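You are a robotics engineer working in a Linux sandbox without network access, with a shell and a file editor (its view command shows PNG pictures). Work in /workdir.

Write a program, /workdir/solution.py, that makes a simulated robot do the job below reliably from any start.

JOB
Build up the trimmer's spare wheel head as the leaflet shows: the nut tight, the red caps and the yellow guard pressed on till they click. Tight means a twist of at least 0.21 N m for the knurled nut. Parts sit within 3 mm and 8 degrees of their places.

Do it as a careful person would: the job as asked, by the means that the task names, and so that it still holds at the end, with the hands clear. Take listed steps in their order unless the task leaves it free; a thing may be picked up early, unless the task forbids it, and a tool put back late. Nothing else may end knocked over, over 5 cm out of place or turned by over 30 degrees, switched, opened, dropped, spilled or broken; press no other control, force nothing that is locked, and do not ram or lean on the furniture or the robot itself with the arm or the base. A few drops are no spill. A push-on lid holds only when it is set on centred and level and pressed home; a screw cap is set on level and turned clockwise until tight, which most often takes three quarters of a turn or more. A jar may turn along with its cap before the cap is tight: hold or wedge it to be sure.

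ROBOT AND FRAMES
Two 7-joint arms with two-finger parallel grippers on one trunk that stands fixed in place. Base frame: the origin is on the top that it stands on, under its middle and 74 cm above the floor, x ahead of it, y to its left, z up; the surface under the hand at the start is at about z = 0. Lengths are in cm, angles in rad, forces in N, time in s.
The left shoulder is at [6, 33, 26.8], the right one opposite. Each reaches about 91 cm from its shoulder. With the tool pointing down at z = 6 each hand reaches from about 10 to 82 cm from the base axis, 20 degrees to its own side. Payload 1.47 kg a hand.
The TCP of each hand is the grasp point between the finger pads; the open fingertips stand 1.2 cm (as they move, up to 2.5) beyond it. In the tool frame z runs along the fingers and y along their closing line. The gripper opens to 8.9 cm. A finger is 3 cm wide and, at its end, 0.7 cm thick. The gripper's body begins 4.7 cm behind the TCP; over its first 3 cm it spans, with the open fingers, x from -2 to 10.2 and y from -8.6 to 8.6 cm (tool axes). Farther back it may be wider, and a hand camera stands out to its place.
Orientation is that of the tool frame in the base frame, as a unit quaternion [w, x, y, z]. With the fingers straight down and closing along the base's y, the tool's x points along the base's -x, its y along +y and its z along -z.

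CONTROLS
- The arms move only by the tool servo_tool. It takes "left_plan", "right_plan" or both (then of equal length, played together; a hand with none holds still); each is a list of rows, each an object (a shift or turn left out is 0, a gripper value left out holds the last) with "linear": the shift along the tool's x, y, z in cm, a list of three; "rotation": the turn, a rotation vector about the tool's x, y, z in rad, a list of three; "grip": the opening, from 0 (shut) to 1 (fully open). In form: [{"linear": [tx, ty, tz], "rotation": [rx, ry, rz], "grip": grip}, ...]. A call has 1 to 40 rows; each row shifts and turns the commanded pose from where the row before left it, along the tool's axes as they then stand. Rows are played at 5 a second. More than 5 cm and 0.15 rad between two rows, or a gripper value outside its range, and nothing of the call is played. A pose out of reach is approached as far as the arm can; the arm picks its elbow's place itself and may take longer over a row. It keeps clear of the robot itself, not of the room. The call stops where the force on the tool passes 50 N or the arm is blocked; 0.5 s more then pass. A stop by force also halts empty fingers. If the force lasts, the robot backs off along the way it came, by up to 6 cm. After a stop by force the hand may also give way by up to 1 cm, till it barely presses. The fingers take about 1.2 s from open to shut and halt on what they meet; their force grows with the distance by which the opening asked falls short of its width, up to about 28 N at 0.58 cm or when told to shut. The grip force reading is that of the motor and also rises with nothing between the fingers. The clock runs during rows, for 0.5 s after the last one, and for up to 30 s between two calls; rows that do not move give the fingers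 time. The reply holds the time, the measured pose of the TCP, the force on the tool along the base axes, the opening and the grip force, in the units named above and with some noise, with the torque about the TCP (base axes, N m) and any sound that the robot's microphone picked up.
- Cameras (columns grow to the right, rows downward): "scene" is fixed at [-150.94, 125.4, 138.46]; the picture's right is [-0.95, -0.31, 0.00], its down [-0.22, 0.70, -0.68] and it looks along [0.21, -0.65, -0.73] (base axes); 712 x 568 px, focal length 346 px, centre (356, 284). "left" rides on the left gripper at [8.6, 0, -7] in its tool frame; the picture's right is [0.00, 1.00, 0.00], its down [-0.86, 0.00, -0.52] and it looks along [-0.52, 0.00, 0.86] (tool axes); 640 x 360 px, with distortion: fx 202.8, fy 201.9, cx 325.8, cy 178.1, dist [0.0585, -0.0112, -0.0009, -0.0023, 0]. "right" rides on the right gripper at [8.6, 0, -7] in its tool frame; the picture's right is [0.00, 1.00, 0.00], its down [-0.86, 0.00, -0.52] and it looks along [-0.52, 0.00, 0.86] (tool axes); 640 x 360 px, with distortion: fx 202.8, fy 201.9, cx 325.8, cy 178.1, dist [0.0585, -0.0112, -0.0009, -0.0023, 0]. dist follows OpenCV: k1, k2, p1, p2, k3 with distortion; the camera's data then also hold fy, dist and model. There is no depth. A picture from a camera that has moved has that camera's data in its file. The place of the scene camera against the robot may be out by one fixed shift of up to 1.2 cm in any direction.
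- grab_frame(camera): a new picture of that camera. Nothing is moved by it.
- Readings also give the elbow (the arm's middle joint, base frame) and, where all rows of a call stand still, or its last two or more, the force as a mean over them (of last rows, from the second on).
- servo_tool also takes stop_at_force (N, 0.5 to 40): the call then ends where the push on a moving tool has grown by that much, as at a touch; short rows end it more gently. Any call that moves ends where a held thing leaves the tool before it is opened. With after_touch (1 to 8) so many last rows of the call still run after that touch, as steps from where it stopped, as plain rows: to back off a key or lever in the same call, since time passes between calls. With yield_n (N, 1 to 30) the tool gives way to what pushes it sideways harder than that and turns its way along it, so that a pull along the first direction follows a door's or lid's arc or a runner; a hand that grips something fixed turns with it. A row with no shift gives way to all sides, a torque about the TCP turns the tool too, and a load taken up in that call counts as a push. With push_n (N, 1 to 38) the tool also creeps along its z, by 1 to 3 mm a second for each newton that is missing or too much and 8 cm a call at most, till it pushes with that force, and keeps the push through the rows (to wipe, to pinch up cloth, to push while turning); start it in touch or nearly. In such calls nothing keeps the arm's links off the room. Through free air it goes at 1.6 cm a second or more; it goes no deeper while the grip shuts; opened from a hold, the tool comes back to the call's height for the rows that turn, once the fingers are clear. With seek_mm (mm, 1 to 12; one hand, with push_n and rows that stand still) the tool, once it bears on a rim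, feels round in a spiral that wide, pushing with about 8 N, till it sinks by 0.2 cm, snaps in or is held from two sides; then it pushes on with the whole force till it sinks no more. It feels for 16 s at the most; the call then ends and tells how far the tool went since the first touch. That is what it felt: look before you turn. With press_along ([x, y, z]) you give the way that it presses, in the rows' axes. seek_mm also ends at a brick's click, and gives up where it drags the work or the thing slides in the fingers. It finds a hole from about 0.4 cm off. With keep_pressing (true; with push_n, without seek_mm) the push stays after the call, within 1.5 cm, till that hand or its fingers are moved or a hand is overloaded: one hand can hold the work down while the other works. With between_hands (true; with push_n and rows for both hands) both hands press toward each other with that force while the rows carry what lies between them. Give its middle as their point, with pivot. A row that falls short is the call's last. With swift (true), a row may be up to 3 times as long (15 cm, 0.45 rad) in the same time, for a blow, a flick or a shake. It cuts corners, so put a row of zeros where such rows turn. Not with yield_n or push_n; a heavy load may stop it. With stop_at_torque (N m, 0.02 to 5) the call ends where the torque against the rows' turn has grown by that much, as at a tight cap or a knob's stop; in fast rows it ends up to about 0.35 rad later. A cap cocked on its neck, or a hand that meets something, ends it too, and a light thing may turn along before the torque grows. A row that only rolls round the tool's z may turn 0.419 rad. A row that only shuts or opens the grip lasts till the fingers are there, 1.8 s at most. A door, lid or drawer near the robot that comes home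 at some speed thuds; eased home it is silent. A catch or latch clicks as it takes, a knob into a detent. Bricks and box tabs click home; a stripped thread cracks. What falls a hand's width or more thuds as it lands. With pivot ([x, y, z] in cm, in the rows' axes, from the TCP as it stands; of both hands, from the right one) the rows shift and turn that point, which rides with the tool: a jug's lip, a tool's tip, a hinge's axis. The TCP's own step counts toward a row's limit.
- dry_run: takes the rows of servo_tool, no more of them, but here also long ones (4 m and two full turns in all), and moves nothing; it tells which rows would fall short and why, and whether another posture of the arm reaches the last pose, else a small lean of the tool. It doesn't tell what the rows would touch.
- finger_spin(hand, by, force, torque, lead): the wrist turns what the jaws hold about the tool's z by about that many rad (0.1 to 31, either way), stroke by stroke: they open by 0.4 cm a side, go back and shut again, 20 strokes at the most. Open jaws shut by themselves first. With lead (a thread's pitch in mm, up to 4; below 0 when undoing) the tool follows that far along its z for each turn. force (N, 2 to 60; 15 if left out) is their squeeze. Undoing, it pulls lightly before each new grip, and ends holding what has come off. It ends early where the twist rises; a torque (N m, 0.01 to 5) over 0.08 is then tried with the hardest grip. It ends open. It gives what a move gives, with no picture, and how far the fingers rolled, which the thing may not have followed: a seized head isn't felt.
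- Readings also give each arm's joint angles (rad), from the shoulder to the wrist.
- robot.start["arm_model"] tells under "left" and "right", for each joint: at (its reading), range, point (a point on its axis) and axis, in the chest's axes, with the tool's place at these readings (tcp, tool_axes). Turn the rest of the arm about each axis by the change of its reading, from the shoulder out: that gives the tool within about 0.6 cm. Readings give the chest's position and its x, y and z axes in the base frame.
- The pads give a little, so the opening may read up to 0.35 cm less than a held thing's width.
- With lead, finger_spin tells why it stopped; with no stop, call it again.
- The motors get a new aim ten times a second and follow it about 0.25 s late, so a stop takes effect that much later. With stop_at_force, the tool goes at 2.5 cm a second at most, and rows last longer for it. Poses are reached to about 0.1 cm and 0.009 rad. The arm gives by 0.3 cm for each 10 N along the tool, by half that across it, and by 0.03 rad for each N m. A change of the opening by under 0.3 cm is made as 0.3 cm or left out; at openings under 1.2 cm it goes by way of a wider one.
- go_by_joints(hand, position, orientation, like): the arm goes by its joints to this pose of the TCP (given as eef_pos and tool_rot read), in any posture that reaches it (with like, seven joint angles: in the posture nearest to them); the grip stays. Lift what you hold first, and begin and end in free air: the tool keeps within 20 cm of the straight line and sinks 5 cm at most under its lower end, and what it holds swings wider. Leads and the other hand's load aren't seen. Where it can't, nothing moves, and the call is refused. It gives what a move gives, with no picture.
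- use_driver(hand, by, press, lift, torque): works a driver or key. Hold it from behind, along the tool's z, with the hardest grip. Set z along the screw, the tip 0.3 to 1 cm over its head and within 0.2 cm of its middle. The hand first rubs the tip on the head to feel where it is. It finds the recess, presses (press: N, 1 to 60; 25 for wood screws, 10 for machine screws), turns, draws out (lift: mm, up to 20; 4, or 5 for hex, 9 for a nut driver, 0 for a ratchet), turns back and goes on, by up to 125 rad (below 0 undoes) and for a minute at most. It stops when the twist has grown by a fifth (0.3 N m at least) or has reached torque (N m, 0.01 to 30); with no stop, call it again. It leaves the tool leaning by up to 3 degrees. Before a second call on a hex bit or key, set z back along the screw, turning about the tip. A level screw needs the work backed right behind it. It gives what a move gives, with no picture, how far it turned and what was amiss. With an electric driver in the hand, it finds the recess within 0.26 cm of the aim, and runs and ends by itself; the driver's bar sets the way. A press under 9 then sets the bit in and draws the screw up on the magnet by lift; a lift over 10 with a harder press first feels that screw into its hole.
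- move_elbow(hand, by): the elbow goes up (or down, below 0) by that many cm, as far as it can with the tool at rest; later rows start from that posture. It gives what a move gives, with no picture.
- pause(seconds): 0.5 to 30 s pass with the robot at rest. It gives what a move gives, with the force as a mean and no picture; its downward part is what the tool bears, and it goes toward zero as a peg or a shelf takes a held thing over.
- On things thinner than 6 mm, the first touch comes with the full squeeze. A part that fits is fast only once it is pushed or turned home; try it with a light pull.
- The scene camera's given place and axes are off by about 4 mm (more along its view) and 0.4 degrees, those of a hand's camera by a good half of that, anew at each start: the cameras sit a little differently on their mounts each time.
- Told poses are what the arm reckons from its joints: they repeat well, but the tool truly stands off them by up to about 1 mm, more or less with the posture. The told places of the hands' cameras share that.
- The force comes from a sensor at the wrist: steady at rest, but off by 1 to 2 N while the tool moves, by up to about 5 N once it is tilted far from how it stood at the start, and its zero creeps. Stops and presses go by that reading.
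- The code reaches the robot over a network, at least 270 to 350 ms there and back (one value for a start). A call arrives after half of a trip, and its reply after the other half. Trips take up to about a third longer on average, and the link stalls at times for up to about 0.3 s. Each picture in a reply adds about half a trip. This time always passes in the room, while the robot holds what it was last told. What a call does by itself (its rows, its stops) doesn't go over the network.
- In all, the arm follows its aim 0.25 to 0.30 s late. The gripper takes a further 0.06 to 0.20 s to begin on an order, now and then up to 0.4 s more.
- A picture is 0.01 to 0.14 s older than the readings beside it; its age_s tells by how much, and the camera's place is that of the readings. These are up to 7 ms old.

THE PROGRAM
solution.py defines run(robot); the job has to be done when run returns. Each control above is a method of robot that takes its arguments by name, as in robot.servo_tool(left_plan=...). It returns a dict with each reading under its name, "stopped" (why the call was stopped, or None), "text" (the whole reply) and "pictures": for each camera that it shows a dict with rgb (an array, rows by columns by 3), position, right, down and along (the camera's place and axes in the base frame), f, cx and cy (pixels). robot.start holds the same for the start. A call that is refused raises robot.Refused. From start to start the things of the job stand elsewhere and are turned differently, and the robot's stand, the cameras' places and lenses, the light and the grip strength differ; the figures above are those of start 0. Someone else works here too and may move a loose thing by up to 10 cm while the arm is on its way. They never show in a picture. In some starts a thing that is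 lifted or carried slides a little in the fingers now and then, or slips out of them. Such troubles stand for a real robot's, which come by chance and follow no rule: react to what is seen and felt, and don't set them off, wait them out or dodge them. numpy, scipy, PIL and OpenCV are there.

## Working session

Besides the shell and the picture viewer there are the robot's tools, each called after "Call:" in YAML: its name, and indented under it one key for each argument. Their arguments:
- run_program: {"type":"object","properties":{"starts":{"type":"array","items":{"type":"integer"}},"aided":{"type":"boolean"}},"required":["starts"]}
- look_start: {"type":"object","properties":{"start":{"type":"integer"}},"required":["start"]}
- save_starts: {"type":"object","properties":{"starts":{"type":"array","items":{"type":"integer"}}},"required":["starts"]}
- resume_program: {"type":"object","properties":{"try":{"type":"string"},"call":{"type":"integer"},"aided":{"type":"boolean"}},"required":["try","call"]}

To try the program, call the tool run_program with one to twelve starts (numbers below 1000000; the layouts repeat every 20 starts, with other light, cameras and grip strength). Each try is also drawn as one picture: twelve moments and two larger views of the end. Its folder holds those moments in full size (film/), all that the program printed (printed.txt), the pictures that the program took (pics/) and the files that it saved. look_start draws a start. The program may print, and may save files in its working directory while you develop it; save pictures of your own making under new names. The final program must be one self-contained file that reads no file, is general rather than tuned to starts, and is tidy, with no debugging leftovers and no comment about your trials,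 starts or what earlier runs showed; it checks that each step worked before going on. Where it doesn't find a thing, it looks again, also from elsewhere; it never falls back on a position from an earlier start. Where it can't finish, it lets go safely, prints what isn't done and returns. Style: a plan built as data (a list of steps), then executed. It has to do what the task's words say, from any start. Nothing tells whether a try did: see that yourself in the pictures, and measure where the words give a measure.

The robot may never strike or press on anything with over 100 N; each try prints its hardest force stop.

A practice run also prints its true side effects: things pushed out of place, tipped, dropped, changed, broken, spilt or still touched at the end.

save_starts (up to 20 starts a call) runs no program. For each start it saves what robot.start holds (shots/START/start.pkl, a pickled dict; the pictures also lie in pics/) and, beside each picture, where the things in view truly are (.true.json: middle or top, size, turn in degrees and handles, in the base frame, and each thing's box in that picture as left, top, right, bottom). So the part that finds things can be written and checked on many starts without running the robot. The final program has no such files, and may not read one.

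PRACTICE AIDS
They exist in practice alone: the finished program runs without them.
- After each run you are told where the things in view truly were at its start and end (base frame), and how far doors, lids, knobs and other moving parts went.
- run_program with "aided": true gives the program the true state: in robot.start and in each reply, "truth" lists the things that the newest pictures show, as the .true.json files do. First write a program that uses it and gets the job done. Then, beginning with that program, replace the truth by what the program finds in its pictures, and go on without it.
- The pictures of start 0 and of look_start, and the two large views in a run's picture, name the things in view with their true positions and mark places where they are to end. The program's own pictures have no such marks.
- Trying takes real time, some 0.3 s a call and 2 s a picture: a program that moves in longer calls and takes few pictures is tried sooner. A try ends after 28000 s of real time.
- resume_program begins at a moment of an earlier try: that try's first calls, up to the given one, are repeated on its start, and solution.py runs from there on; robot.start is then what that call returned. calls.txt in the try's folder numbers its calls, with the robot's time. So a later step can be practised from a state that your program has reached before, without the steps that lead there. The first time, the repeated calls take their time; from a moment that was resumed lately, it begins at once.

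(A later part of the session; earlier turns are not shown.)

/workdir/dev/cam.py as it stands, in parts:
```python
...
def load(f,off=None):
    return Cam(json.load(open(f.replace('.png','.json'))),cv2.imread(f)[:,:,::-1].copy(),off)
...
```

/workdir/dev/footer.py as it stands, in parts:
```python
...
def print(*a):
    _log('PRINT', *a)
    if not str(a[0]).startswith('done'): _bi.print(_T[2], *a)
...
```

View /tmp/a.png

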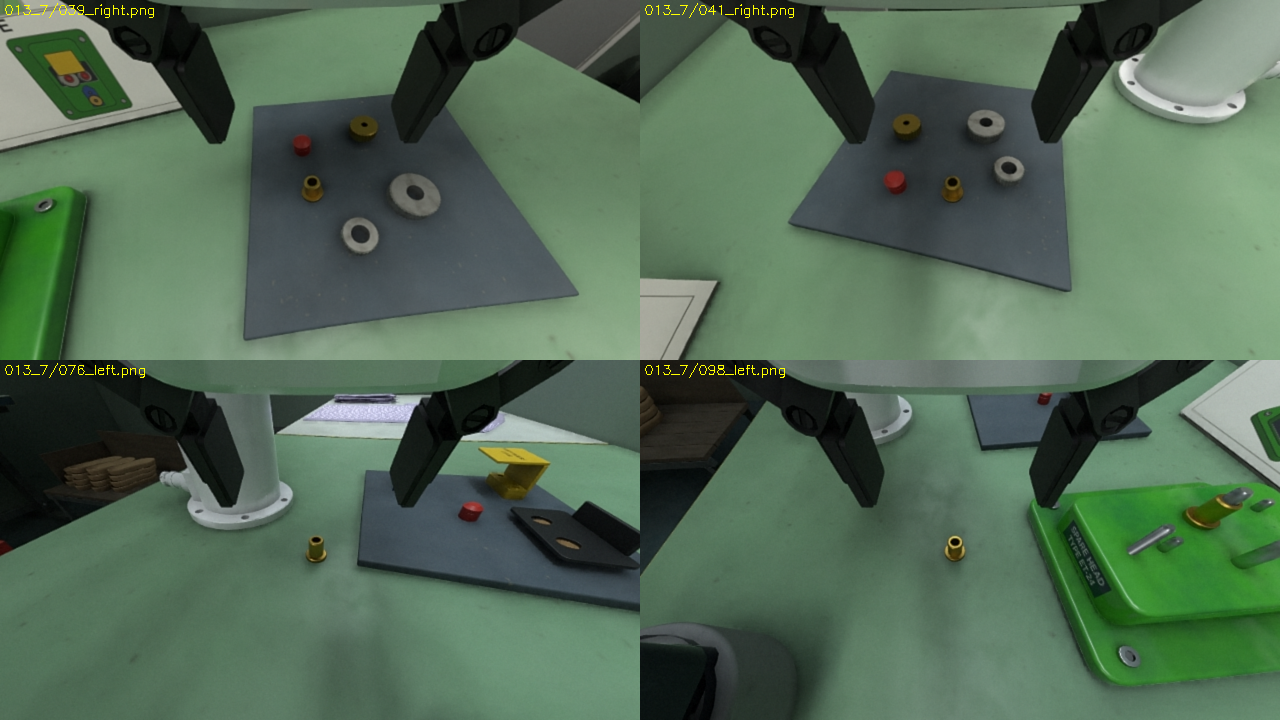

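```bash
cd /workdir && python3 - <<'E'
import pickle
T,L=pickle.load(open('runs/013_start3/dev.pkl','rb'))
last={}
for c,t,h,p,r,g,th in T:
    for n,ce,y,ti in th:
        if n in('dust shield','spare feed wheel','spare pinch wheel') or (n=='spindle cap'):
            k=(n,) if n!='spindle cap' else (n,ce[1]>15)
            if last.get(k)!=(ce,ti): print(c,n,ce,y,ti)
            last[k]=(ce,ti)
E
awk -F'[][ ]+' '$2>=147 && $2<=161' runs/013_start3/log.txt | grep -v "refit best_reading" | cut -c1-330
```

```text
1 dust shield [33.0, 26.9, 2.6] -88.0 0
1 spare feed wheel [20.3, -23.7, 1.5] -4.0 0
1 spare pinch wheel [32.9, -21.8, 1.5] 8.0 0
1 spindle cap [24.3, -30.3, 1.7] -10.0 0
1 spindle cap [23.8, 34.7, 1.7] -112.0 0
147 dust shield [32.9, 26.8, 4.1] -88.0 0
148 dust shield [29.1, 1.6, 10.6] -90.0 0
149 dust shield [29.0, 1.9, 9.0] -90.0 0
151 dust shield [28.9, 1.8, 8.7] -90.0 1
152 dust shield [28.8, 1.7, 8.7] -90.0 1
153 dust shield [28.9, 1.8, 8.7] -90.0 0
154 dust shield [28.8, 1.7, 8.7] -90.0 1
155 dust shield [28.9, 1.8, 8.7] -90.0 0
156 dust shield [29.0, 1.8, 7.5] -90.0 1
157 dust shield [28.9, 1.8, 6.0] -91.0 6
158 dust shield [28.9, 1.9, 6.0] -91.0 11
173 dust shield [28.9, 1.9, 7.5] -91.0 11
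174 dust shield [28.9, 1.9, 13.3] -91.0 11
175 dust shield [28.8, 1.8, 12.8] -90.0 2
176 dust shield [28.8, 1.9, 10.7] -90.0 1
177 dust shield [28.8, 1.8, 9.2] -90.0 2
178 dust shield [28.8, 1.8, 9.1] -90.0 2
179 dust shield [29.0, 1.7, 8.8] -90.0 0
180 dust shield [28.8, 1.9, 8.7] -90.0 0
181 dust shield [28.8, 1.7, 8.8] -90.0 0
182 dust shield [28.9, 1.9, 8.7] -90.0 1
183 dust shield [28.8, 1.9, 8.8] -90.0 0
184 dust shield [28.8, 1.7, 6.4] -90.0 0
185 dust shield [28.6, 1.9, 6.0] -90.0 1
186 dust shield [28.8, 1.9, 6.0] -90.0 10
187 dust shield [28.9, 1.9, 6.0] -90.0 11
201 dust shield [28.8, 1.9, 6.0] -90.0 10
202 dust shield [28.8, 1.9, 7.4] -90.0 10
203 dust shield [28.8, 2.0, 13.2] -90.0 10
204 dust shield [28.8, 1.8, 12.8] -90.0 2
205 dust shield [28.9, 1.9, 10.7] -90.0 1
206 dust shield [28.8, 1.9, 9.1] -90.0 1
207 dust shield [28.8, 1.9, 9.0] -90.0 1
208 dust shield [28.8, 1.8, 8.7] -90.0 0
209 dust shield [28.8, 1.7, 8.8] -90.0 0
210 dust shield [28.8, 1.8, 8.7] -89.0 0
211 dust shield [28.9, 1.7, 8.8] -90.0 0
212 dust shield [28.8, 1.8, 8.7] -89.0 0
213 dust shield [28.8, 1.9, 6.0] -90.0 1
214 dust shield [29.0, 1.9, 6.0] -90.0 11
229 dust shield [28.9, 1.9, 6.0] -90.0 11
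230 dust shield [28.9, 1.9, 7.6] -90.0 10
231 dust shield [28.9, 1.9, 13.1] -90.0 10
232 dust shield [28.8, 1.9, 12.7] -90.0 2
233 dust shield [28.8, 1.9, 10.7] -90.0 1
234 dust shield [28.8, 1.8, 9.0] -90.0 1
236 dust shield [28.9, 1.8, 8.7] -90.0 0
237 dust shield [28.9, 1.9, 8.7] -89.0 1
238 dust shield [28.8, 1.7, 8.8] -89.0 0
239 dust shield [28.9, 1.9, 8.7] -90.0 0
240 dust shield [28.9, 1.8, 8.6] -89.0 1
241 dust shield [28.9, 1.9, 6.0] -90.0 1
242 dust shield [29.0, 1.9, 6.0] -90.0 11
256 dust shield [28.9, 1.9, 6.0] -90.0 11
257 dust shield [29.0, 1.9, 7.5] -90.0 10
258 dust shield [28.9, 1.9, 7.5] -90.0 10
259 dust shield [28.8, 1.9, 9.5] -90.0 10
260 dust shield [31.7, 50.0, 9.1] -12.0 2
261 dust shield [32.0, 50.0, 3.4] -12.0 2
262 dust shield [32.0, 50.1, 1.8] -12.0 2
263 dust shield [32.0, 50.1, 1.2] -12.0 1
264 dust shield [32.0, 50.1, 1.0] -12.0 0
276 dust shield [32.0, 50.0, 1.0] -11.0 0
277 dust shield [32.0, 50.0, 2.5] -11.0 0
278 dust shield [31.9, 50.0, 12.9] -11.0 0
279 dust shield [28.8, 1.7, 12.8] -90.0 1
280 dust shield [28.8, 1.7, 10.8] -90.0 1
281 dust shield [28.8, 1.8, 9.1] -90.0 1
283 dust shield [28.9, 1.7, 8.8] -90.0 0
284 dust shield [28.9, 1.7, 7.6] -90.0 1
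285 dust shield [28.9, 1.8, 6.0] -91.0 1
286 dust shield [28.9, 1.8, 6.0] -91.0 11
300 dust shield [29.0, 1.8, 6.0] -91.0 11
301 dust shield [29.0, 1.8, 7.5] -91.0 10
302 dust shield [29.0, 1.8, 13.1] -90.0 10
303 dust shield [28.8, 1.8, 12.7] -90.0 1
304 dust shield [28.8, 1.8, 10.7] -90.0 1
305 dust shield [28.8, 1.9, 8.9] -90.0 1
307 dust shield [28.9, 1.8, 8.8] -90.0 1
308 dust shield [28.9, 1.8, 8.7] -90.0 1
309 dust shield [28.9, 1.8, 8.7] -90.0 0
310 dust shield [28.9, 1.8, 8.6] -90.0 0
311 dust shield [28.8, 1.8, 6.0] -90.0 1
312 dust shield [28.9, 1.8, 6.0] -90.0 11
328 spare feed wheel [20.4, -23.7, 3.0] -4.0 0
330 spare feed wheel [20.3, -23.7, 6.1] -4.0 0
331 spare feed wheel [32.0, -30.0, 6.1] -30.0 1
332 spare feed wheel [31.9, -30.0, 4.1] -30.0 1
333 spare feed wheel [31.9, -30.0, 2.4] -31.0 1
334 spare feed wheel [31.9, -30.0, 1.5] -31.0 1
335 spare feed wheel [31.9, -30.0, 1.5] -31.0 0
347 spare feed wheel [31.9, -29.9, 1.5] -31.0 0
348 spare feed wheel [31.9, -30.0, 3.0] -31.0 0
349 spare feed wheel [27.9, 3.6, 10.3] -73.0 0
350 spare feed wheel [27.8, 3.5, 8.8] -73.0 0
352 spare feed wheel [27.9, 3.5, 8.4] -73.0 3
353 spare feed wheel [27.8, 3.5, 8.5] -73.0 3
354 spare feed wheel [27.9, 3.4, 8.5] -73.0 3
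355 spare feed wheel [27.9, 3.5, 8.4] -73.0 3
356 spare feed wheel [27.8, 3.5, 8.5] -73.0 3
357 dust shield [28.7, 1.8, 6.0] -90.0 1
357 spare feed wheel [28.0, 3.4, 5.9] -74.0 1
358 dust shield [28.7, 1.8, 6.0] -90.0 0
358 spare feed wheel [28.0, 3.4, 5.9] -74.0 0
373 spare pinch wheel [32.9, -21.7, 3.1] 8.0 0
374 spare pinch wheel [27.9, 0.1, 10.5] 122.0 0
375 spare pinch wheel [28.0, -0.1, 8.8] 122.0 0
376 spare pinch wheel [27.9, 0.0, 8.8] 122.0 0
377 spare pinch wheel [28.0, 0.2, 8.6] 122.0 3
378 spare pinch wheel [28.1, 0.1, 8.5] 122.0 2
379 spare pinch wheel [28.1, 0.1, 8.6] 122.0 3
380 spare pinch wheel [28.1, 0.1, 8.5] 122.0 2
381 spare pinch wheel [28.1, 0.1, 8.5] 122.0 3
382 spare pinch wheel [28.1, 0.1, 7.0] 122.0 3
383 spare pinch wheel [28.0, -0.1, 5.9] 122.0 0
384 spare pinch wheel [28.0, 0.0, 5.9] 122.0 0
399 spindle cap [24.3, -30.3, 3.2] -10.0 0
401 spindle cap [32.0, -30.1, 4.2] -19.0 0
402 spindle cap [32.0, -29.9, 2.6] -19.0 0
403 spindle cap [32.0, -29.9, 1.7] -19.0 0
429 spindle cap [32.1, -29.9, 1.7] -19.0 0
430 spindle cap [32.2, -29.9, 3.2] -19.0 0
431 spindle cap [28.0, 3.5, 10.5] -79.0 0
432 spindle cap [28.1, 3.4, 8.9] -79.0 0
433 spindle cap [28.1, 3.5, 8.9] -79.0 0
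434 spindle cap [28.0, 3.4, 8.6] -80.0 1
435 spindle cap [28.0, 3.3, 8.5] -80.0 1
437 spindle cap [27.9, 3.4, 8.6] -79.0 1
438 spindle cap [28.1, 3.4, 8.5] -80.0 1
439 spindle cap [28.0, 3.4, 7.5] -79.0 1
440 spindle cap [28.0, 3.4, 7.5] -79.0 0
447 spindle cap [28.0, 3.5, 7.5] -79.0 0
448 spindle cap [28.0, 3.5, 7.4] -79.0 2
449 spindle cap [28.0, 3.5, 7.4] -79.0 0
[147  263.4]    l servo 3  T([34.96 26.87  6.51] y92.3 l[-0.6  0.1]) F [0.2, 0.0, -1.0] gap 0.27 j7 -1.121 
[147  263.4] < close_on True cpu0.1 
[147  263.4] > set_on [left dust shield over the bush]
[147  263.4] > plan_placing [left dust shield over the bush]
[147  263.4] < plan_placing [P([ 0.88  -0.272  4.9  ] y0.0 t0.0) 0.000 0.400] cpu0.0 
[148  266.3]    l servo 9  T([31.15  1.57 13.  ] y90.2 l[0.1 0.2]) F [-0.1, 0.2, -1.2] gap 0.27 j7 -0.667 
[149  267.6]    l servo 2  T([31.12  1.83 11.39] y90.3 l[-0.3  0. ]) F [-0.1, 0.0, -1.0] gap 0.27 j7 -0.661 
[149  267.6] > check_hold [left]
[150  267.6]    look
[150  267.6]      refit check_hold <dust shield [28.946  1.86   8.095] y0.1 t0.8 s1.00> d [ 0.013  0.067 -0.005] [0.5 0.1 0.2] sup0.59 fill [np.float64(0.77)]
[150  267.6]      refit check_hold <head casting [27.912  2.034 -0.002] y-0.0 t0.0 s1.00> d [-0.2    0.036 -0.021] [-0.  -0.  -0.1] sup0.58 fill [np.float64(0.68)]
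[150  267.6] < check_hold True cpu0.1 
[151  269.3]    l servo 1  T([31.04  1.73 11.05] y89.8 l[ 0.7 -0.4]) F [0.0, -0.2, -0.8] gap 0.27 j7 -0.682 
[152  270.4]    l servo 1  T([30.96  1.7  11.08] y90.3 l[0.7 0.2]) F [0.0, -0.3, -1.0] gap 0.27 j7 -0.679 
[153  271.5]    l servo 1  T([30.97  1.73 11.05] y90.2 l[0.1 0.1]) F [0.1, 0.1, -1.0] gap 0.27 j7 -0.668 
[154  272.5]    l servo 1  T([30.97  1.65 11.1 ] y90.2 l[ 0.7 -0.4]) F [0.1, 0.0, -0.9] gap 0.27 j7 -0.67 
[155  273.7]    l servo 1  T([31.05  1.76 11.09] y90.3 l[0.1 0.2]) F [-0.1, 0.0, -0.8] gap 0.27 j7 -0.668 
[156  277.7]    l servo 31 {'stop_at_force': 4} T([31.09  1.77  9.84] y90.3 l[0.2 0.1]) F [0.0, -0.1, 0.1] gap 0.33 j7 -0.679 ["stopped in row 16 (left hand): the force on the tool changed by as much as was asked; the commanded pose now lies on the row's line, as far along as the tool got"]
[157  282.7]    l servo 3 {'push_n': 10, 'seek_mm': 4} T([31.19  1.74  8.13] y89.3 l[ 4.7 -0.5]) F [-0.9, 0.1, 2.1] gap 0.33 j7 -0.787 ['the left tool went since the first touch: [0.08, -0.01, -1.62]', 'stopped in row 3 (left hand): it sank and bears again, or is held from two sides; the commanded pose is now the measured one']
[158  283.9]    l servo 1  T([31.2   1.73  8.06] y89.3 l[ 4.7 -0.5]) F [0.1, 0.1, -0.2] gap 1.08 j7 -0.789 
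[158  283.9] < set_on True cpu0.2 
[158  283.9] > check_seat [left dust shield over the bush]
[159  286.1]    l servo 6  T([31.23  1.76 13.47] y89.3 l[ 4.7 -0.5]) F [-0.1, 0.1, -0.2] gap 1.08 j7 -0.759 
[160  288.2]    l servo 1  T([31.24  1.75 13.47] y89.3 l[ 4.7 -0.5]) F [-0.3, 0.1, -0.2] gap 8.88 j7 -0.761 
[161  288.2]    look
[161  288.2]      refit check_seat <dust shield [28.712  1.74   5.247] y-0.2 t2.4 s1.00> d [-0.075 -0.022  0.349] [ 1.1  2.1 -0.2] sup0.59 fill [np.float64(0.76)]
[161  288.2]    note cpu0.5 board[ 27.  -26.4]t0s0.59 board[27.1 31.2]t0s0.58 block[33.1 26.9]t0s0.68 shield[28.7  1.9]t3s0.47 feed[ 20.5 -23.8]t0s0.72 pinch[ 33.  -21.8]t0s0.63 cap[23.7 35.1]t0s0.80 cap[ 24.4 -30.3]t0s0.80 guide[21.3 29.6]t0s0.83 nut[ 25.4 -22.6]t0s0.54 guard[29.1 37.1]t0s0.72
[161  288.2] < check_seat False cpu0.6 
[161  288.2] > choose [<dust shield [28.671  1.892  5.126] y-0.4 t3.4 s0.47>]
[161  288.2] > plan_grasp [left <dust shield [28.671  1.892  5.126] y-0.4 t3.4 s0.47>]
```

```bash
cd /workdir && awk -F'[][ ]+' '$2>=387 && $2<=475' runs/013_start3/log.txt | grep -v "refit best_reading\|   look\|> plan_grasp\|> choose\|< choose\|> insp" | cut -c1-250
```

```text
[387  685.5]      refit check_seat <pinch wheel [28.111 -0.014  5.296] y0.2 t1.2 s1.00> d [ 0.007 -0.012  0.194] [1.2 0.  0. ] sup0.56 fill [np.float64(0.8)]
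[387  685.5] < check_seat True cpu0.1 
[387  685.5] < do None cpu2.1 
[387  685.5] PRINT done: pinch wheel on the right bush
[387  685.5] > do [red cap pressed on the le]
[388  685.5] < plan_grasp G(T([ 24.83 -30.22   3.92] y-165.3 l[  0. -10.]) gap3.3 sd10 c3.5) cpu0.1 
[389  690.8]    r servo 17  T([ 25.8  -29.97   9.76] y124.3 l[ 9.4 -3.3]) F [0.4, 0.5, -0.1] gap 8.88 j7 1.698 
[390  690.8]    note cpu0.1 board[27.1 31.3]t0s0.49 board[ 27.  -26.5]t0s0.56 block[33.1 26.9]t0s0.67 cap[ 24.4 -30.3]t0s0.79 cap[23.7 35.1]t0s0.77 guide[21.3 29.6]t0s0.81 nut[ 25.3 -22.4]t0s0.59 guard[29.1 37.1]t0s0.71
[391  694.5]    r servo 11  T([ 25.83 -29.95   9.91] y-164.7 l[ -0.1 -10. ]) F [0.2, 0.4, -0.3] gap 8.88 j7 0.63 
[392  694.5]    note cpu0.1 board[27.1 31.3]t0s0.49 board[ 27.  -26.5]t0s0.56 block[33.1 26.9]t0s0.67 cap[ 24.3 -30.3]t0s0.76 cap[23.7 35.1]t0s0.77 guide[21.3 29.6]t0s0.81 nut[ 25.3 -22.5]t0s0.56 guard[29.1 37.1]t0s0.71
[392  694.5] < inspect [<spindle cap [ 24.372 -30.283   0.904] y15.7 t0.1 s0.85> [v390 v392]] cpu0.6 
[393  694.5] < plan_grasp G(T([ 24.8  -30.17   3.92] y-164.3 l[ -0.1 -10.1]) gap3.3 sd10 c3.5) cpu0.0 
[393  694.5] > close_on [right <spindle cap [ 24.372 -30.283   0.904] y15.7 t0.1 s0.85> G(T([ 24.8  -30.17   3.92] y-164.3 l[ -0.1 -10.1]) gap3.3 sd10 c3.5) [v390 v392]]
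[394  697.4]    r servo 1  T([ 25.61 -29.92   8.9 ] y-164.5 l[  0.  -10.2]) F [0.3, 0.3, -0.2] gap 3.33 j7 0.628 
[395  698.6]    r servo 1  T([ 25.32 -30.05   6.86] y-164.4 l[-0.3 -9.9]) F [0.0, -0.2, 0.0] gap 3.33 j7 0.634 
[396  701.2]    r servo 8 {'stop_at_force': 4} T([ 24.82 -30.15   3.91] y-164.5 l[  0.2 -10. ]) F [0.4, 0.4, 0.0] gap 3.33 j7 0.656 
[397  701.2]      refit close_on <spindle cap [ 24.391 -30.294   0.888] y15.7 t0.1 s0.85> d [ 0.019 -0.011 -0.015] [0. 0. 0.] sup0.59 fill [np.float64(0.97)]
[397  701.2]      refit close_on <spindle cap [ 24.37  -30.292   0.881] y15.7 t0.1 s0.85> d [-0.002 -0.009 -0.022] [0. 0. 0.] sup0.67 fill [np.float64(0.96), np.float64(0.98), np.float64(0.97)]
[398  703.6]    r servo 1  T([ 24.84 -30.14   3.91] y-164.0 l[  0.1 -10. ]) F [0.4, 0.5, 0.0] gap 1.68 j7 0.656 
[399  705.1]    r servo 3  T([ 24.81 -30.14   5.42] y-164.0 l[ 0.  -9.8]) F [0.5, 0.5, -0.3] gap 1.68 j7 0.635 
[399  705.1] < close_on True cpu0.1 
[399  705.1] > set_down [right 10]
[401  707.0]    r servo 3  T([ 32.5  -30.02   6.33] y-173.6 l[  0.2 -10.1]) F [0.2, 0.4, -0.3] gap 1.68 j7 0.747 
[402  708.6]    r servo 3  T([ 32.51 -29.91   4.82] y-173.6 l[ -0.3 -10.1]) F [0.5, 0.2, -0.1] gap 1.68 j7 0.752 
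[403  711.7]    r servo 13 {'stop_at_force': 4} T([ 32.57 -29.9    3.87] y-173.6 l[  0.2 -10.1]) F [0.6, 0.3, 0.1] gap 1.68 j7 0.768 ["stopped in row 11 (right hand): the force on the tool changed by as much as was asked; the commanded pose now lies 
[404  713.3]    r servo 1  T([ 32.55 -29.9    3.87] y-173.6 l[  0.2 -10.1]) F [0.3, 0.2, -0.2] gap 3.27 j7 0.768 
[405  715.4]    r servo 6  T([ 32.95 -29.85   9.83] y-173.6 l[  0.1 -10.1]) F [0.4, 0.2, -0.4] gap 3.27 j7 0.717 
[405  715.4] < set_down None cpu0.2 
[406  715.4] < plan_grasp G(T([24.16 35.05  3.92] y180.0 l[  0. -10.]) gap2.5 sd10 c5.3) cpu0.2 
[407  719.7]    r servo 13  T([ 29.04 -48.05  24.  ] y-89.9 l[0.2 0.2]) F [0.3, 0.5, -0.3] gap 3.27 j7 -1.086 
[408  721.6]    l servo 5  T([25.15 35.11  9.74] y109.8 l[ 9.5 -4. ]) F [-0.4, 0.0, 0.1] gap 8.88 j7 -1.164 
[409  721.6]    note cpu0.2 board[27.1 31.3]t0s0.49 board[ 27.  -26.5]t0s0.56 block[33.  26.8]t0s0.75 cap[ 32.1 -30. ]t0s1.00 cap[23.7 34.7]t0s0.74 guide[21.2 29.4]t0s0.83 nut[ 25.3 -22.5]t0s0.56 guard[29.1 37.1]t0s0.73
[410  725.5]    l servo 11  T([25.38 35.03  9.93] y-179.7 l[ 0.2 -9.6]) F [-0.4, 0.1, 0.1] gap 8.88 j7 -0.099 
[411  725.5]    note cpu0.2 board[27.1 31.3]t0s0.49 board[ 27.  -26.5]t0s0.56 block[32.9 26.8]t0s0.68 cap[ 32.1 -30. ]t0s1.00 cap[23.7 34.7]t0s0.74 guide[21.2 29.4]t0s0.85 nut[ 25.3 -22.5]t0s0.56 guard[29.  37.1]t0s0.74
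[411  725.5] < inspect [<spindle cap [23.667 34.709  0.941] y14.4 t0.1 s0.48> [v409 v411]] cpu0.9 
[412  725.5] < plan_grasp G(T([24.09 34.81  3.96] y-165.6 l[ -0.1 -10. ]) gap2.9 sd10 c3.9) cpu0.0 
[412  725.5] > close_on [left <spindle cap [23.667 34.709  0.941] y14.4 t0.1 s0.48> G(T([24.09 34.81  3.96] y-165.6 l[ -0.1 -10. ]) gap2.9 sd10 c3.9) [v409 v411]]
[413  728.9]    l servo 2  T([24.88 35.05  8.86] y-165.8 l[  0.2 -10.1]) F [-0.4, -0.1, 0.1] gap 2.88 j7 0.07 
[414  730.0]    l servo 1  T([24.59 34.92  6.9 ] y-165.7 l[ -0.3 -10.1]) F [-0.7, 0.2, -0.1] gap 2.88 j7 0.08 
[415  732.5]    l servo 8 {'stop_at_force': 4} T([24.11 34.8   4.02] y-165.7 l[ -0.3 -10.1]) F [-0.4, -0.2, 0.2] gap 2.88 j7 0.079 
[416  732.5]      refit close_on <spindle cap [23.674 34.691  0.94 ] y14.4 t0.1 s0.48> d [ 0.008 -0.018 -0.001] [0. 0. 0.] sup0.02 fill [np.float64(0.0)]
[417  734.5]    l servo 2  T([25.06 35.07  9.92] y-165.2 l[ 0.3 -9.6]) F [-0.3, -0.2, 0.5] gap 2.88 j7 0.079 
[417  734.5] < close_on False cpu0.1 
[418  734.5] < plan_grasp G(T([ 32.07 -29.97   3.88] y-53.8 l[0. 0.]) gap3.3 sdNone c0.4) cpu0.0 
[419  739.0]    l servo 16  T([29.12 47.96 24.01] y89.8 l[-0.1 -0.1]) F [-0.1, -0.2, -0.1] gap 2.88 j7 -1.749 
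[420  741.1]    r servo 6  T([ 32.01 -29.96   9.81] y-123.9 l[-0.1 -0.4]) F [0.3, 0.2, 0.1] gap 8.88 j7 0.009 
[421  741.1]    note cpu0.1 board[27.1 31.3]t0s0.49 board[ 27.1 -26.6]t0s0.52 block[32.9 26.8]t0s0.68 cap[ 32.1 -30. ]t0s1.00 cap[23.7 34.7]t0s0.48 guide[21.2 29.4]t0s0.85 nut[ 25.3 -22.5]t0s0.52 guard[29.  37.1]t0s0.74
[422  744.6]    r servo 10  T([ 32.12 -29.99   9.87] y-53.5 l[0.1 0.3]) F [0.4, 0.4, -0.4] gap 8.88 j7 -1.173 
[423  744.6]    note cpu0.1 board[27.1 31.3]t0s0.49 board[ 27.1 -26.4]t0s0.53 block[32.9 26.8]t0s0.68 cap[ 32.1 -30. ]t0s1.00 cap[23.7 34.7]t0s0.48 guide[21.2 29.4]t0s0.85 nut[ 25.2 -22.5]t0s0.61 guard[29.  37.1]t0s0.74
[423  744.6] < inspect [<spindle cap [ 32.104 -29.966   0.938] y-14.6 t0.2 s0.84> [v421 v423]] cpu0.6 
[424  744.6] < plan_grasp G(T([ 32.1  -29.96   3.91] y-59.6 l[-0.1 -0.2]) gap3.3 sdNone c0.4) cpu0.0 
[424  744.6] > close_on [right <spindle cap [ 32.104 -29.966   0.938] y-14.6 t0.2 s0.84> G(T([ 32.1  -29.96   3.91] y-59.6 l[-0.1 -0.2]) gap3.3 sdNone c0.4) [v421 v423]]
[425  747.6]    r servo 1  T([ 32.12 -29.89   8.91] y-59.7 l[ 0.  -0.5]) F [0.5, 0.2, -0.4] gap 3.33 j7 -1.054 
[426  748.9]    r servo 1  T([ 32.02 -29.97   6.92] y-59.6 l[0. 0.]) F [0.5, 0.9, -0.5] gap 3.33 j7 -1.059 
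[427  751.4]    r servo 8 {'stop_at_force': 4} T([ 32.14 -29.93   3.91] y-59.5 l[ 0.  -0.3]) F [0.4, 0.3, -0.1] gap 3.33 j7 -1.045 
[428  751.4]      refit close_on <spindle cap [ 32.126 -29.981   0.925] y-14.6 t0.2 s0.84> d [ 0.023 -0.016 -0.013] [-0.  0. -0.] sup0.60 fill [np.float64(1.0)]
[428  751.4]      refit close_on <spindle cap [ 32.109 -29.968   0.938] y-14.6 t0.2 s0.84> d [ 0.006 -0.003 -0.   ] [-0.  0. -0.] sup0.66 fill [np.float64(1.0), np.float64(0.99), np.float64(1.0)]
[429  753.7]    r servo 1  T([ 32.14 -29.94   3.92] y-59.6 l[ 0.  -0.3]) F [0.4, 0.3, -0.1] gap 1.68 j7 -1.045 
[430  755.2]    r servo 3  T([ 32.2  -29.91   5.38] y-59.6 l[ 0.  -0.3]) F [0.2, 0.3, -0.4] gap 1.68 j7 -1.051 
[430  755.2] < close_on True cpu0.1 
[430  755.2] > set_on [right red cap pressed on the le]
[430  755.2] > plan_placing [right red cap pressed on the le]
[430  755.2] < plan_placing [P([0.    1.455 6.6  ] y-75.0 t0.0) 0.000 0.400] cpu0.0 
[431  758.6]    r servo 12  T([27.99  3.45 12.77] y-119.7 l[-0.1 -0.2]) F [0.2, 0.7, -0.1] gap 1.68 j7 0.723 
[432  759.9]    r servo 2  T([28.09  3.4  11.08] y-119.6 l[0.4 0. ]) F [0.5, 0.5, -0.1] gap 1.68 j7 0.735 
[432  759.9] > check_hold [right]
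[433  759.9]      refit check_hold <spindle cap [28.198  3.47   8.088] y-74.6 t0.7 s1.00> d [0.108 0.038 0.011] [ 0.1 -0.8 -0. ] sup0.65 fill [np.float64(0.82)]
[433  759.9]      refit check_hold <head casting [28.133  1.969 -0.003] y0.1 t0.2 s1.00> d [ 0.019 -0.032 -0.006] [ 0.   0.  -0.1] sup0.48 fill [np.float64(0.69)]
[433  759.9] < check_hold True cpu0.1 
[434  761.5]    r servo 1  T([28.    3.36 10.84] y-120.3 l[0.2 1.2]) F [0.6, 0.4, 0.0] gap 1.68 j7 0.752 
[435  762.6]    r servo 1  T([28.01  3.27 10.76] y-120.1 l[0.  0.5]) F [0.5, 0.5, -0.1] gap 1.68 j7 0.745 
[436  763.8]    r servo 1  T([28.02  3.27 10.76] y-119.6 l[0.5 0.8]) F [0.6, 0.5, -0.3] gap 1.68 j7 0.744 
[437  764.9]    r servo 1  T([27.89  3.37 10.85] y-119.6 l[0.5 0.8]) F [0.5, 0.5, -0.3] gap 1.68 j7 0.745 
[438  766.0]    r servo 1  T([28.05  3.3  10.72] y-120.4 l[-0.1  0.7]) F [0.4, 0.7, -0.2] gap 1.68 j7 0.749 
[439  769.3]    r servo 13 {'stop_at_force': 4} T([27.99  3.36  9.77] y-119.9 l[0.4 0.9]) F [0.1, 1.0, 0.5] gap 1.68 j7 0.761 ["stopped in row 13 (right hand): the force on the tool changed by as much as was asked; the commanded pose now lies on the 
[440  770.8]    r servo 1  T([28.01  3.34  9.74] y-119.9 l[0.4 0.9]) F [0.6, 0.3, 0.1] gap 2.49 j7 0.759 
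[440  770.8] < set_on True cpu0.2 
[440  770.8] > press_home [right red cap pressed on the le]
[441  772.3]    r servo 3  T([28.05  3.25 12.24] y-119.9 l[0.4 0.9]) F [0.6, 0.4, -0.2] gap 2.49 j7 0.735 
[442  773.8]    r servo 1  T([28.05  3.25 12.23] y-119.9 l[0.4 0.9]) F [0.5, 0.5, -0.4] gap 0.0 j7 0.735 
[443  774.9]    r servo 1  T([28.06  3.49 11.83] y-119.8 l[-0.2 -0. ]) F [0.6, 0.2, -0.2] gap 0.0 j7 0.728 
[444  776.0]    r servo 1  T([28.18  3.41 11.83] y-119.8 l[-0.2 -0. ]) F [0.5, 0.6, -0.1] gap 0.0 j7 0.724 
[445  777.2]    r servo 1  T([28.06  3.4  11.94] y-119.9 l[0.3 0.3]) F [0.6, 0.3, -0.2] gap 0.0 j7 0.731 
[446  778.3]    r servo 1  T([28.16  3.41 11.83] y-119.9 l[-0.2 -0. ]) F [0.3, 0.5, -0.1] gap 0.0 j7 0.724 
[447  781.8]    r servo 17 {'stop_at_force': 4} T([28.1   3.46 10.74] y-119.8 l[-0.2  0.1]) F [0.7, 0.4, 0.6] gap 0.0 j7 0.733 ["stopped in row 14 (right hand): the force on the tool changed by as much as was asked; the commanded pose now lies on the
[448  783.7]    r servo 5 {'push_n': 20} T([28.12  3.49 10.6 ] y-119.7 l[ 0.1 -0.3]) F [-1.5, -6.0, 19.8] gap 0.0 j7 0.731 ['heard: snap']
[448  783.7] < press_home True cpu0.0 
[448  783.7] > check_seat [right red cap pressed on the le]
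[449  785.2]    r servo 3  T([28.13  3.4  12.65] y-119.9 l[ 0.1 -0.3]) F [0.4, 0.3, -0.2] gap 0.0 j7 0.712 
[450  786.3]    r servo 1  T([28.11  3.47 13.51] y-119.8 l[ 0.1 -0.3]) F [0.4, 0.5, -0.5] gap 0.0 j7 0.705 
[451  788.8]    r servo 1  T([28.11  3.47 13.48] y-119.8 l[ 0.1 -0.3]) F [0.5, 0.5, -0.2] gap 8.88 j7 0.705 
[452  788.8]      refit check_seat <spindle cap [28.102  3.419  6.562] y0.1 t0.5 s1.00> d [-0.01  -0.001 -0.036] [-0.3 -0.3  0. ] sup0.81 fill [np.float64(0.96)]
[452  788.8] < check_seat True cpu0.1 
[452  788.8] < do None cpu3.0 
[452  788.8] PRINT done: red cap pressed on the left spindle
[452  788.8] > do [red cap pressed on the ri]
[453  788.8] < plan_grasp G(T([24.09 34.81  3.96] y-165.6 l[ -0.1 -10. ]) gap2.9 sd10 c4.5) cpu0.1 
[454  793.8]    r servo 12  T([ 29.15 -47.87  23.9 ] y-89.8 l[0.2 0.3]) F [0.6, 0.3, -0.1] gap 8.88 j7 -0.977 
[455  796.0]    l servo 6  T([25.13 35.01  9.81] y124.6 l[ 9.2 -3.7]) F [-0.6, -0.3, -0.2] gap 8.85 j7 -0.955 
[456  796.0]    note cpu0.2 board[ 27.1 -26.4]t0s0.53 board[26.9 31. ]t0s0.48 block[32.9 26.8]t0s0.68 cap[23.7 34.7]t0s0.76 guide[21.2 29.4]t0s0.83 nut[ 25.2 -22.5]t0s0.61 guard[29.1 37.1]t0s0.74
[457  799.8]    l servo 11  T([25.16 35.04  9.95] y-165.7 l[ 0.2 -9.8]) F [-0.2, 0.2, -0.2] gap 8.85 j7 0.096 
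[458  799.8]    note cpu0.2 board[ 27.1 -26.4]t0s0.53 board[26.9 31. ]t0s0.48 block[32.9 26.4]t0s0.59 cap[23.7 34.7]t0s0.76 guide[21.2 29.4]t0s0.84 nut[ 25.2 -22.5]t0s0.61 guard[29.1 37.1]t0s0.68
[458  799.8] < inspect [None [v456 v458]] cpu0.7 
[459  799.8] < plan_grasp G(T([24.07 34.82  3.92] y-165.0 l[  0. -10.]) gap3.3 sd10 c3.5) cpu0.0 
[460  804.4]    l servo 11  T([25.03 35.1   9.88] y124.8 l[ 9.6 -3.3]) F [-0.4, -0.2, -0.3] gap 8.85 j7 -0.962 
[461  804.4]    note cpu0.2 board[ 27.1 -26.4]t0s0.53 board[26.9 31. ]t0s0.48 block[32.9 26.4]t0s0.59 cap[23.6 34.7]t0s0.77 guide[21.2 29.4]t0s0.82 nut[ 25.2 -22.5]t0s0.61 guard[29.1 37.1]t0s0.74
[462  808.3]    l servo 11  T([25.09 35.1   9.82] y-164.7 l[  0.  -10.1]) F [-0.6, -0.1, -0.1] gap 8.85 j7 0.112 
[463  808.3]    note cpu0.2 board[ 27.1 -26.4]t0s0.53 board[26.9 31. ]t0s0.48 block[32.9 26.8]t0s0.72 cap[23.6 34.7]t0s0.77 guide[21.2 29.4]t0s0.84 nut[ 25.2 -22.5]t0s0.61 guard[29.1 37.1]t0s0.69
[463  808.3] < inspect [None [v461 v463]] cpu0.6 
[464  808.3] < plan_grasp G(T([24.06 34.83  3.92] y-165.5 l[ -0. -10.]) gap3.3 sd10 c3.5) cpu0.0 
[465  812.6]    l servo 11  T([25.11 35.12  9.86] y-95.6 l[-9.6 -2.9]) F [-0.5, 0.1, -0.2] gap 8.85 j7 1.171 
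[466  812.6]    note cpu0.2 board[ 27.1 -26.4]t0s0.53 board[26.9 31. ]t0s0.60 block[32.9 26.8]t0s0.72 cap[23.6 34.6]t0s0.78 guide[21.2 29.4]t0s0.85 nut[ 25.2 -22.5]t0s0.61 guard[29.1 37.1]t0s0.69
[467  816.4]    l servo 11  T([25.12 35.14  9.87] y-165.4 l[ 0.2 -9.9]) F [-0.4, -0.2, -0.5] gap 8.85 j7 0.101 
[468  816.4]    note cpu0.2 board[ 27.1 -26.4]t0s0.53 board[26.9 31. ]t0s0.60 block[32.9 26.8]t0s0.72 cap[23.6 34.6]t0s0.78 guide[21.2 29.4]t0s0.85 nut[ 25.2 -22.5]t0s0.61 guard[29.1 37.1]t0s0.68
[468  816.4] < inspect [None [v466 v468]] cpu0.6 
[469  816.4] < plan_grasp G(T([24.06 34.75  3.92] y-164.7 l[ -0. -10.]) gap3.3 sd10 c3.5) cpu0.0 
[470  820.9]    l servo 11  T([25.02 35.04  9.83] y125.2 l[ 9.6 -3.6]) F [-0.4, -0.1, -0.3] gap 8.85 j7 -0.949 
[471  820.9]    note cpu0.2 board[ 27.1 -26.4]t0s0.53 board[26.9 31.1]t0s0.47 block[32.9 26.8]t0s0.72 cap[23.6 34.7]t0s0.76 guide[21.2 29.4]t0s0.82 nut[ 25.2 -22.5]t0s0.61 guard[29.1 37.1]t0s0.73
[472  824.6]    l servo 11  T([25.04 35.01  9.9 ] y-164.9 l[  0.2 -10.2]) F [-0.4, 0.0, -0.1] gap 8.85 j7 0.108 
[473  824.6]    note cpu0.2 board[ 27.1 -26.4]t0s0.53 board[26.9 31.1]t0s0.47 block[32.9 26.8]t0s0.72 cap[23.6 34.7]t0s0.76 guide[21.2 29.4]t0s0.85 nut[ 25.2 -22.5]t0s0.61 guard[29.  37.1]t0s0.68
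[473  824.6] < inspect [None [v471 v473]] cpu0.6 
[474  824.6] < plan_grasp G(T([24.07 34.83  3.92] y-164.7 l[ -0. -10.]) gap2.9 sd10 c3.8) cpu0.0 
[475  829.0]    l servo 11  T([25.05 35.07  9.74] y-94.7 l[-9.1 -3.5]) F [-0.5, -0.3, -0.2] gap 8.85 j7 1.173 
```

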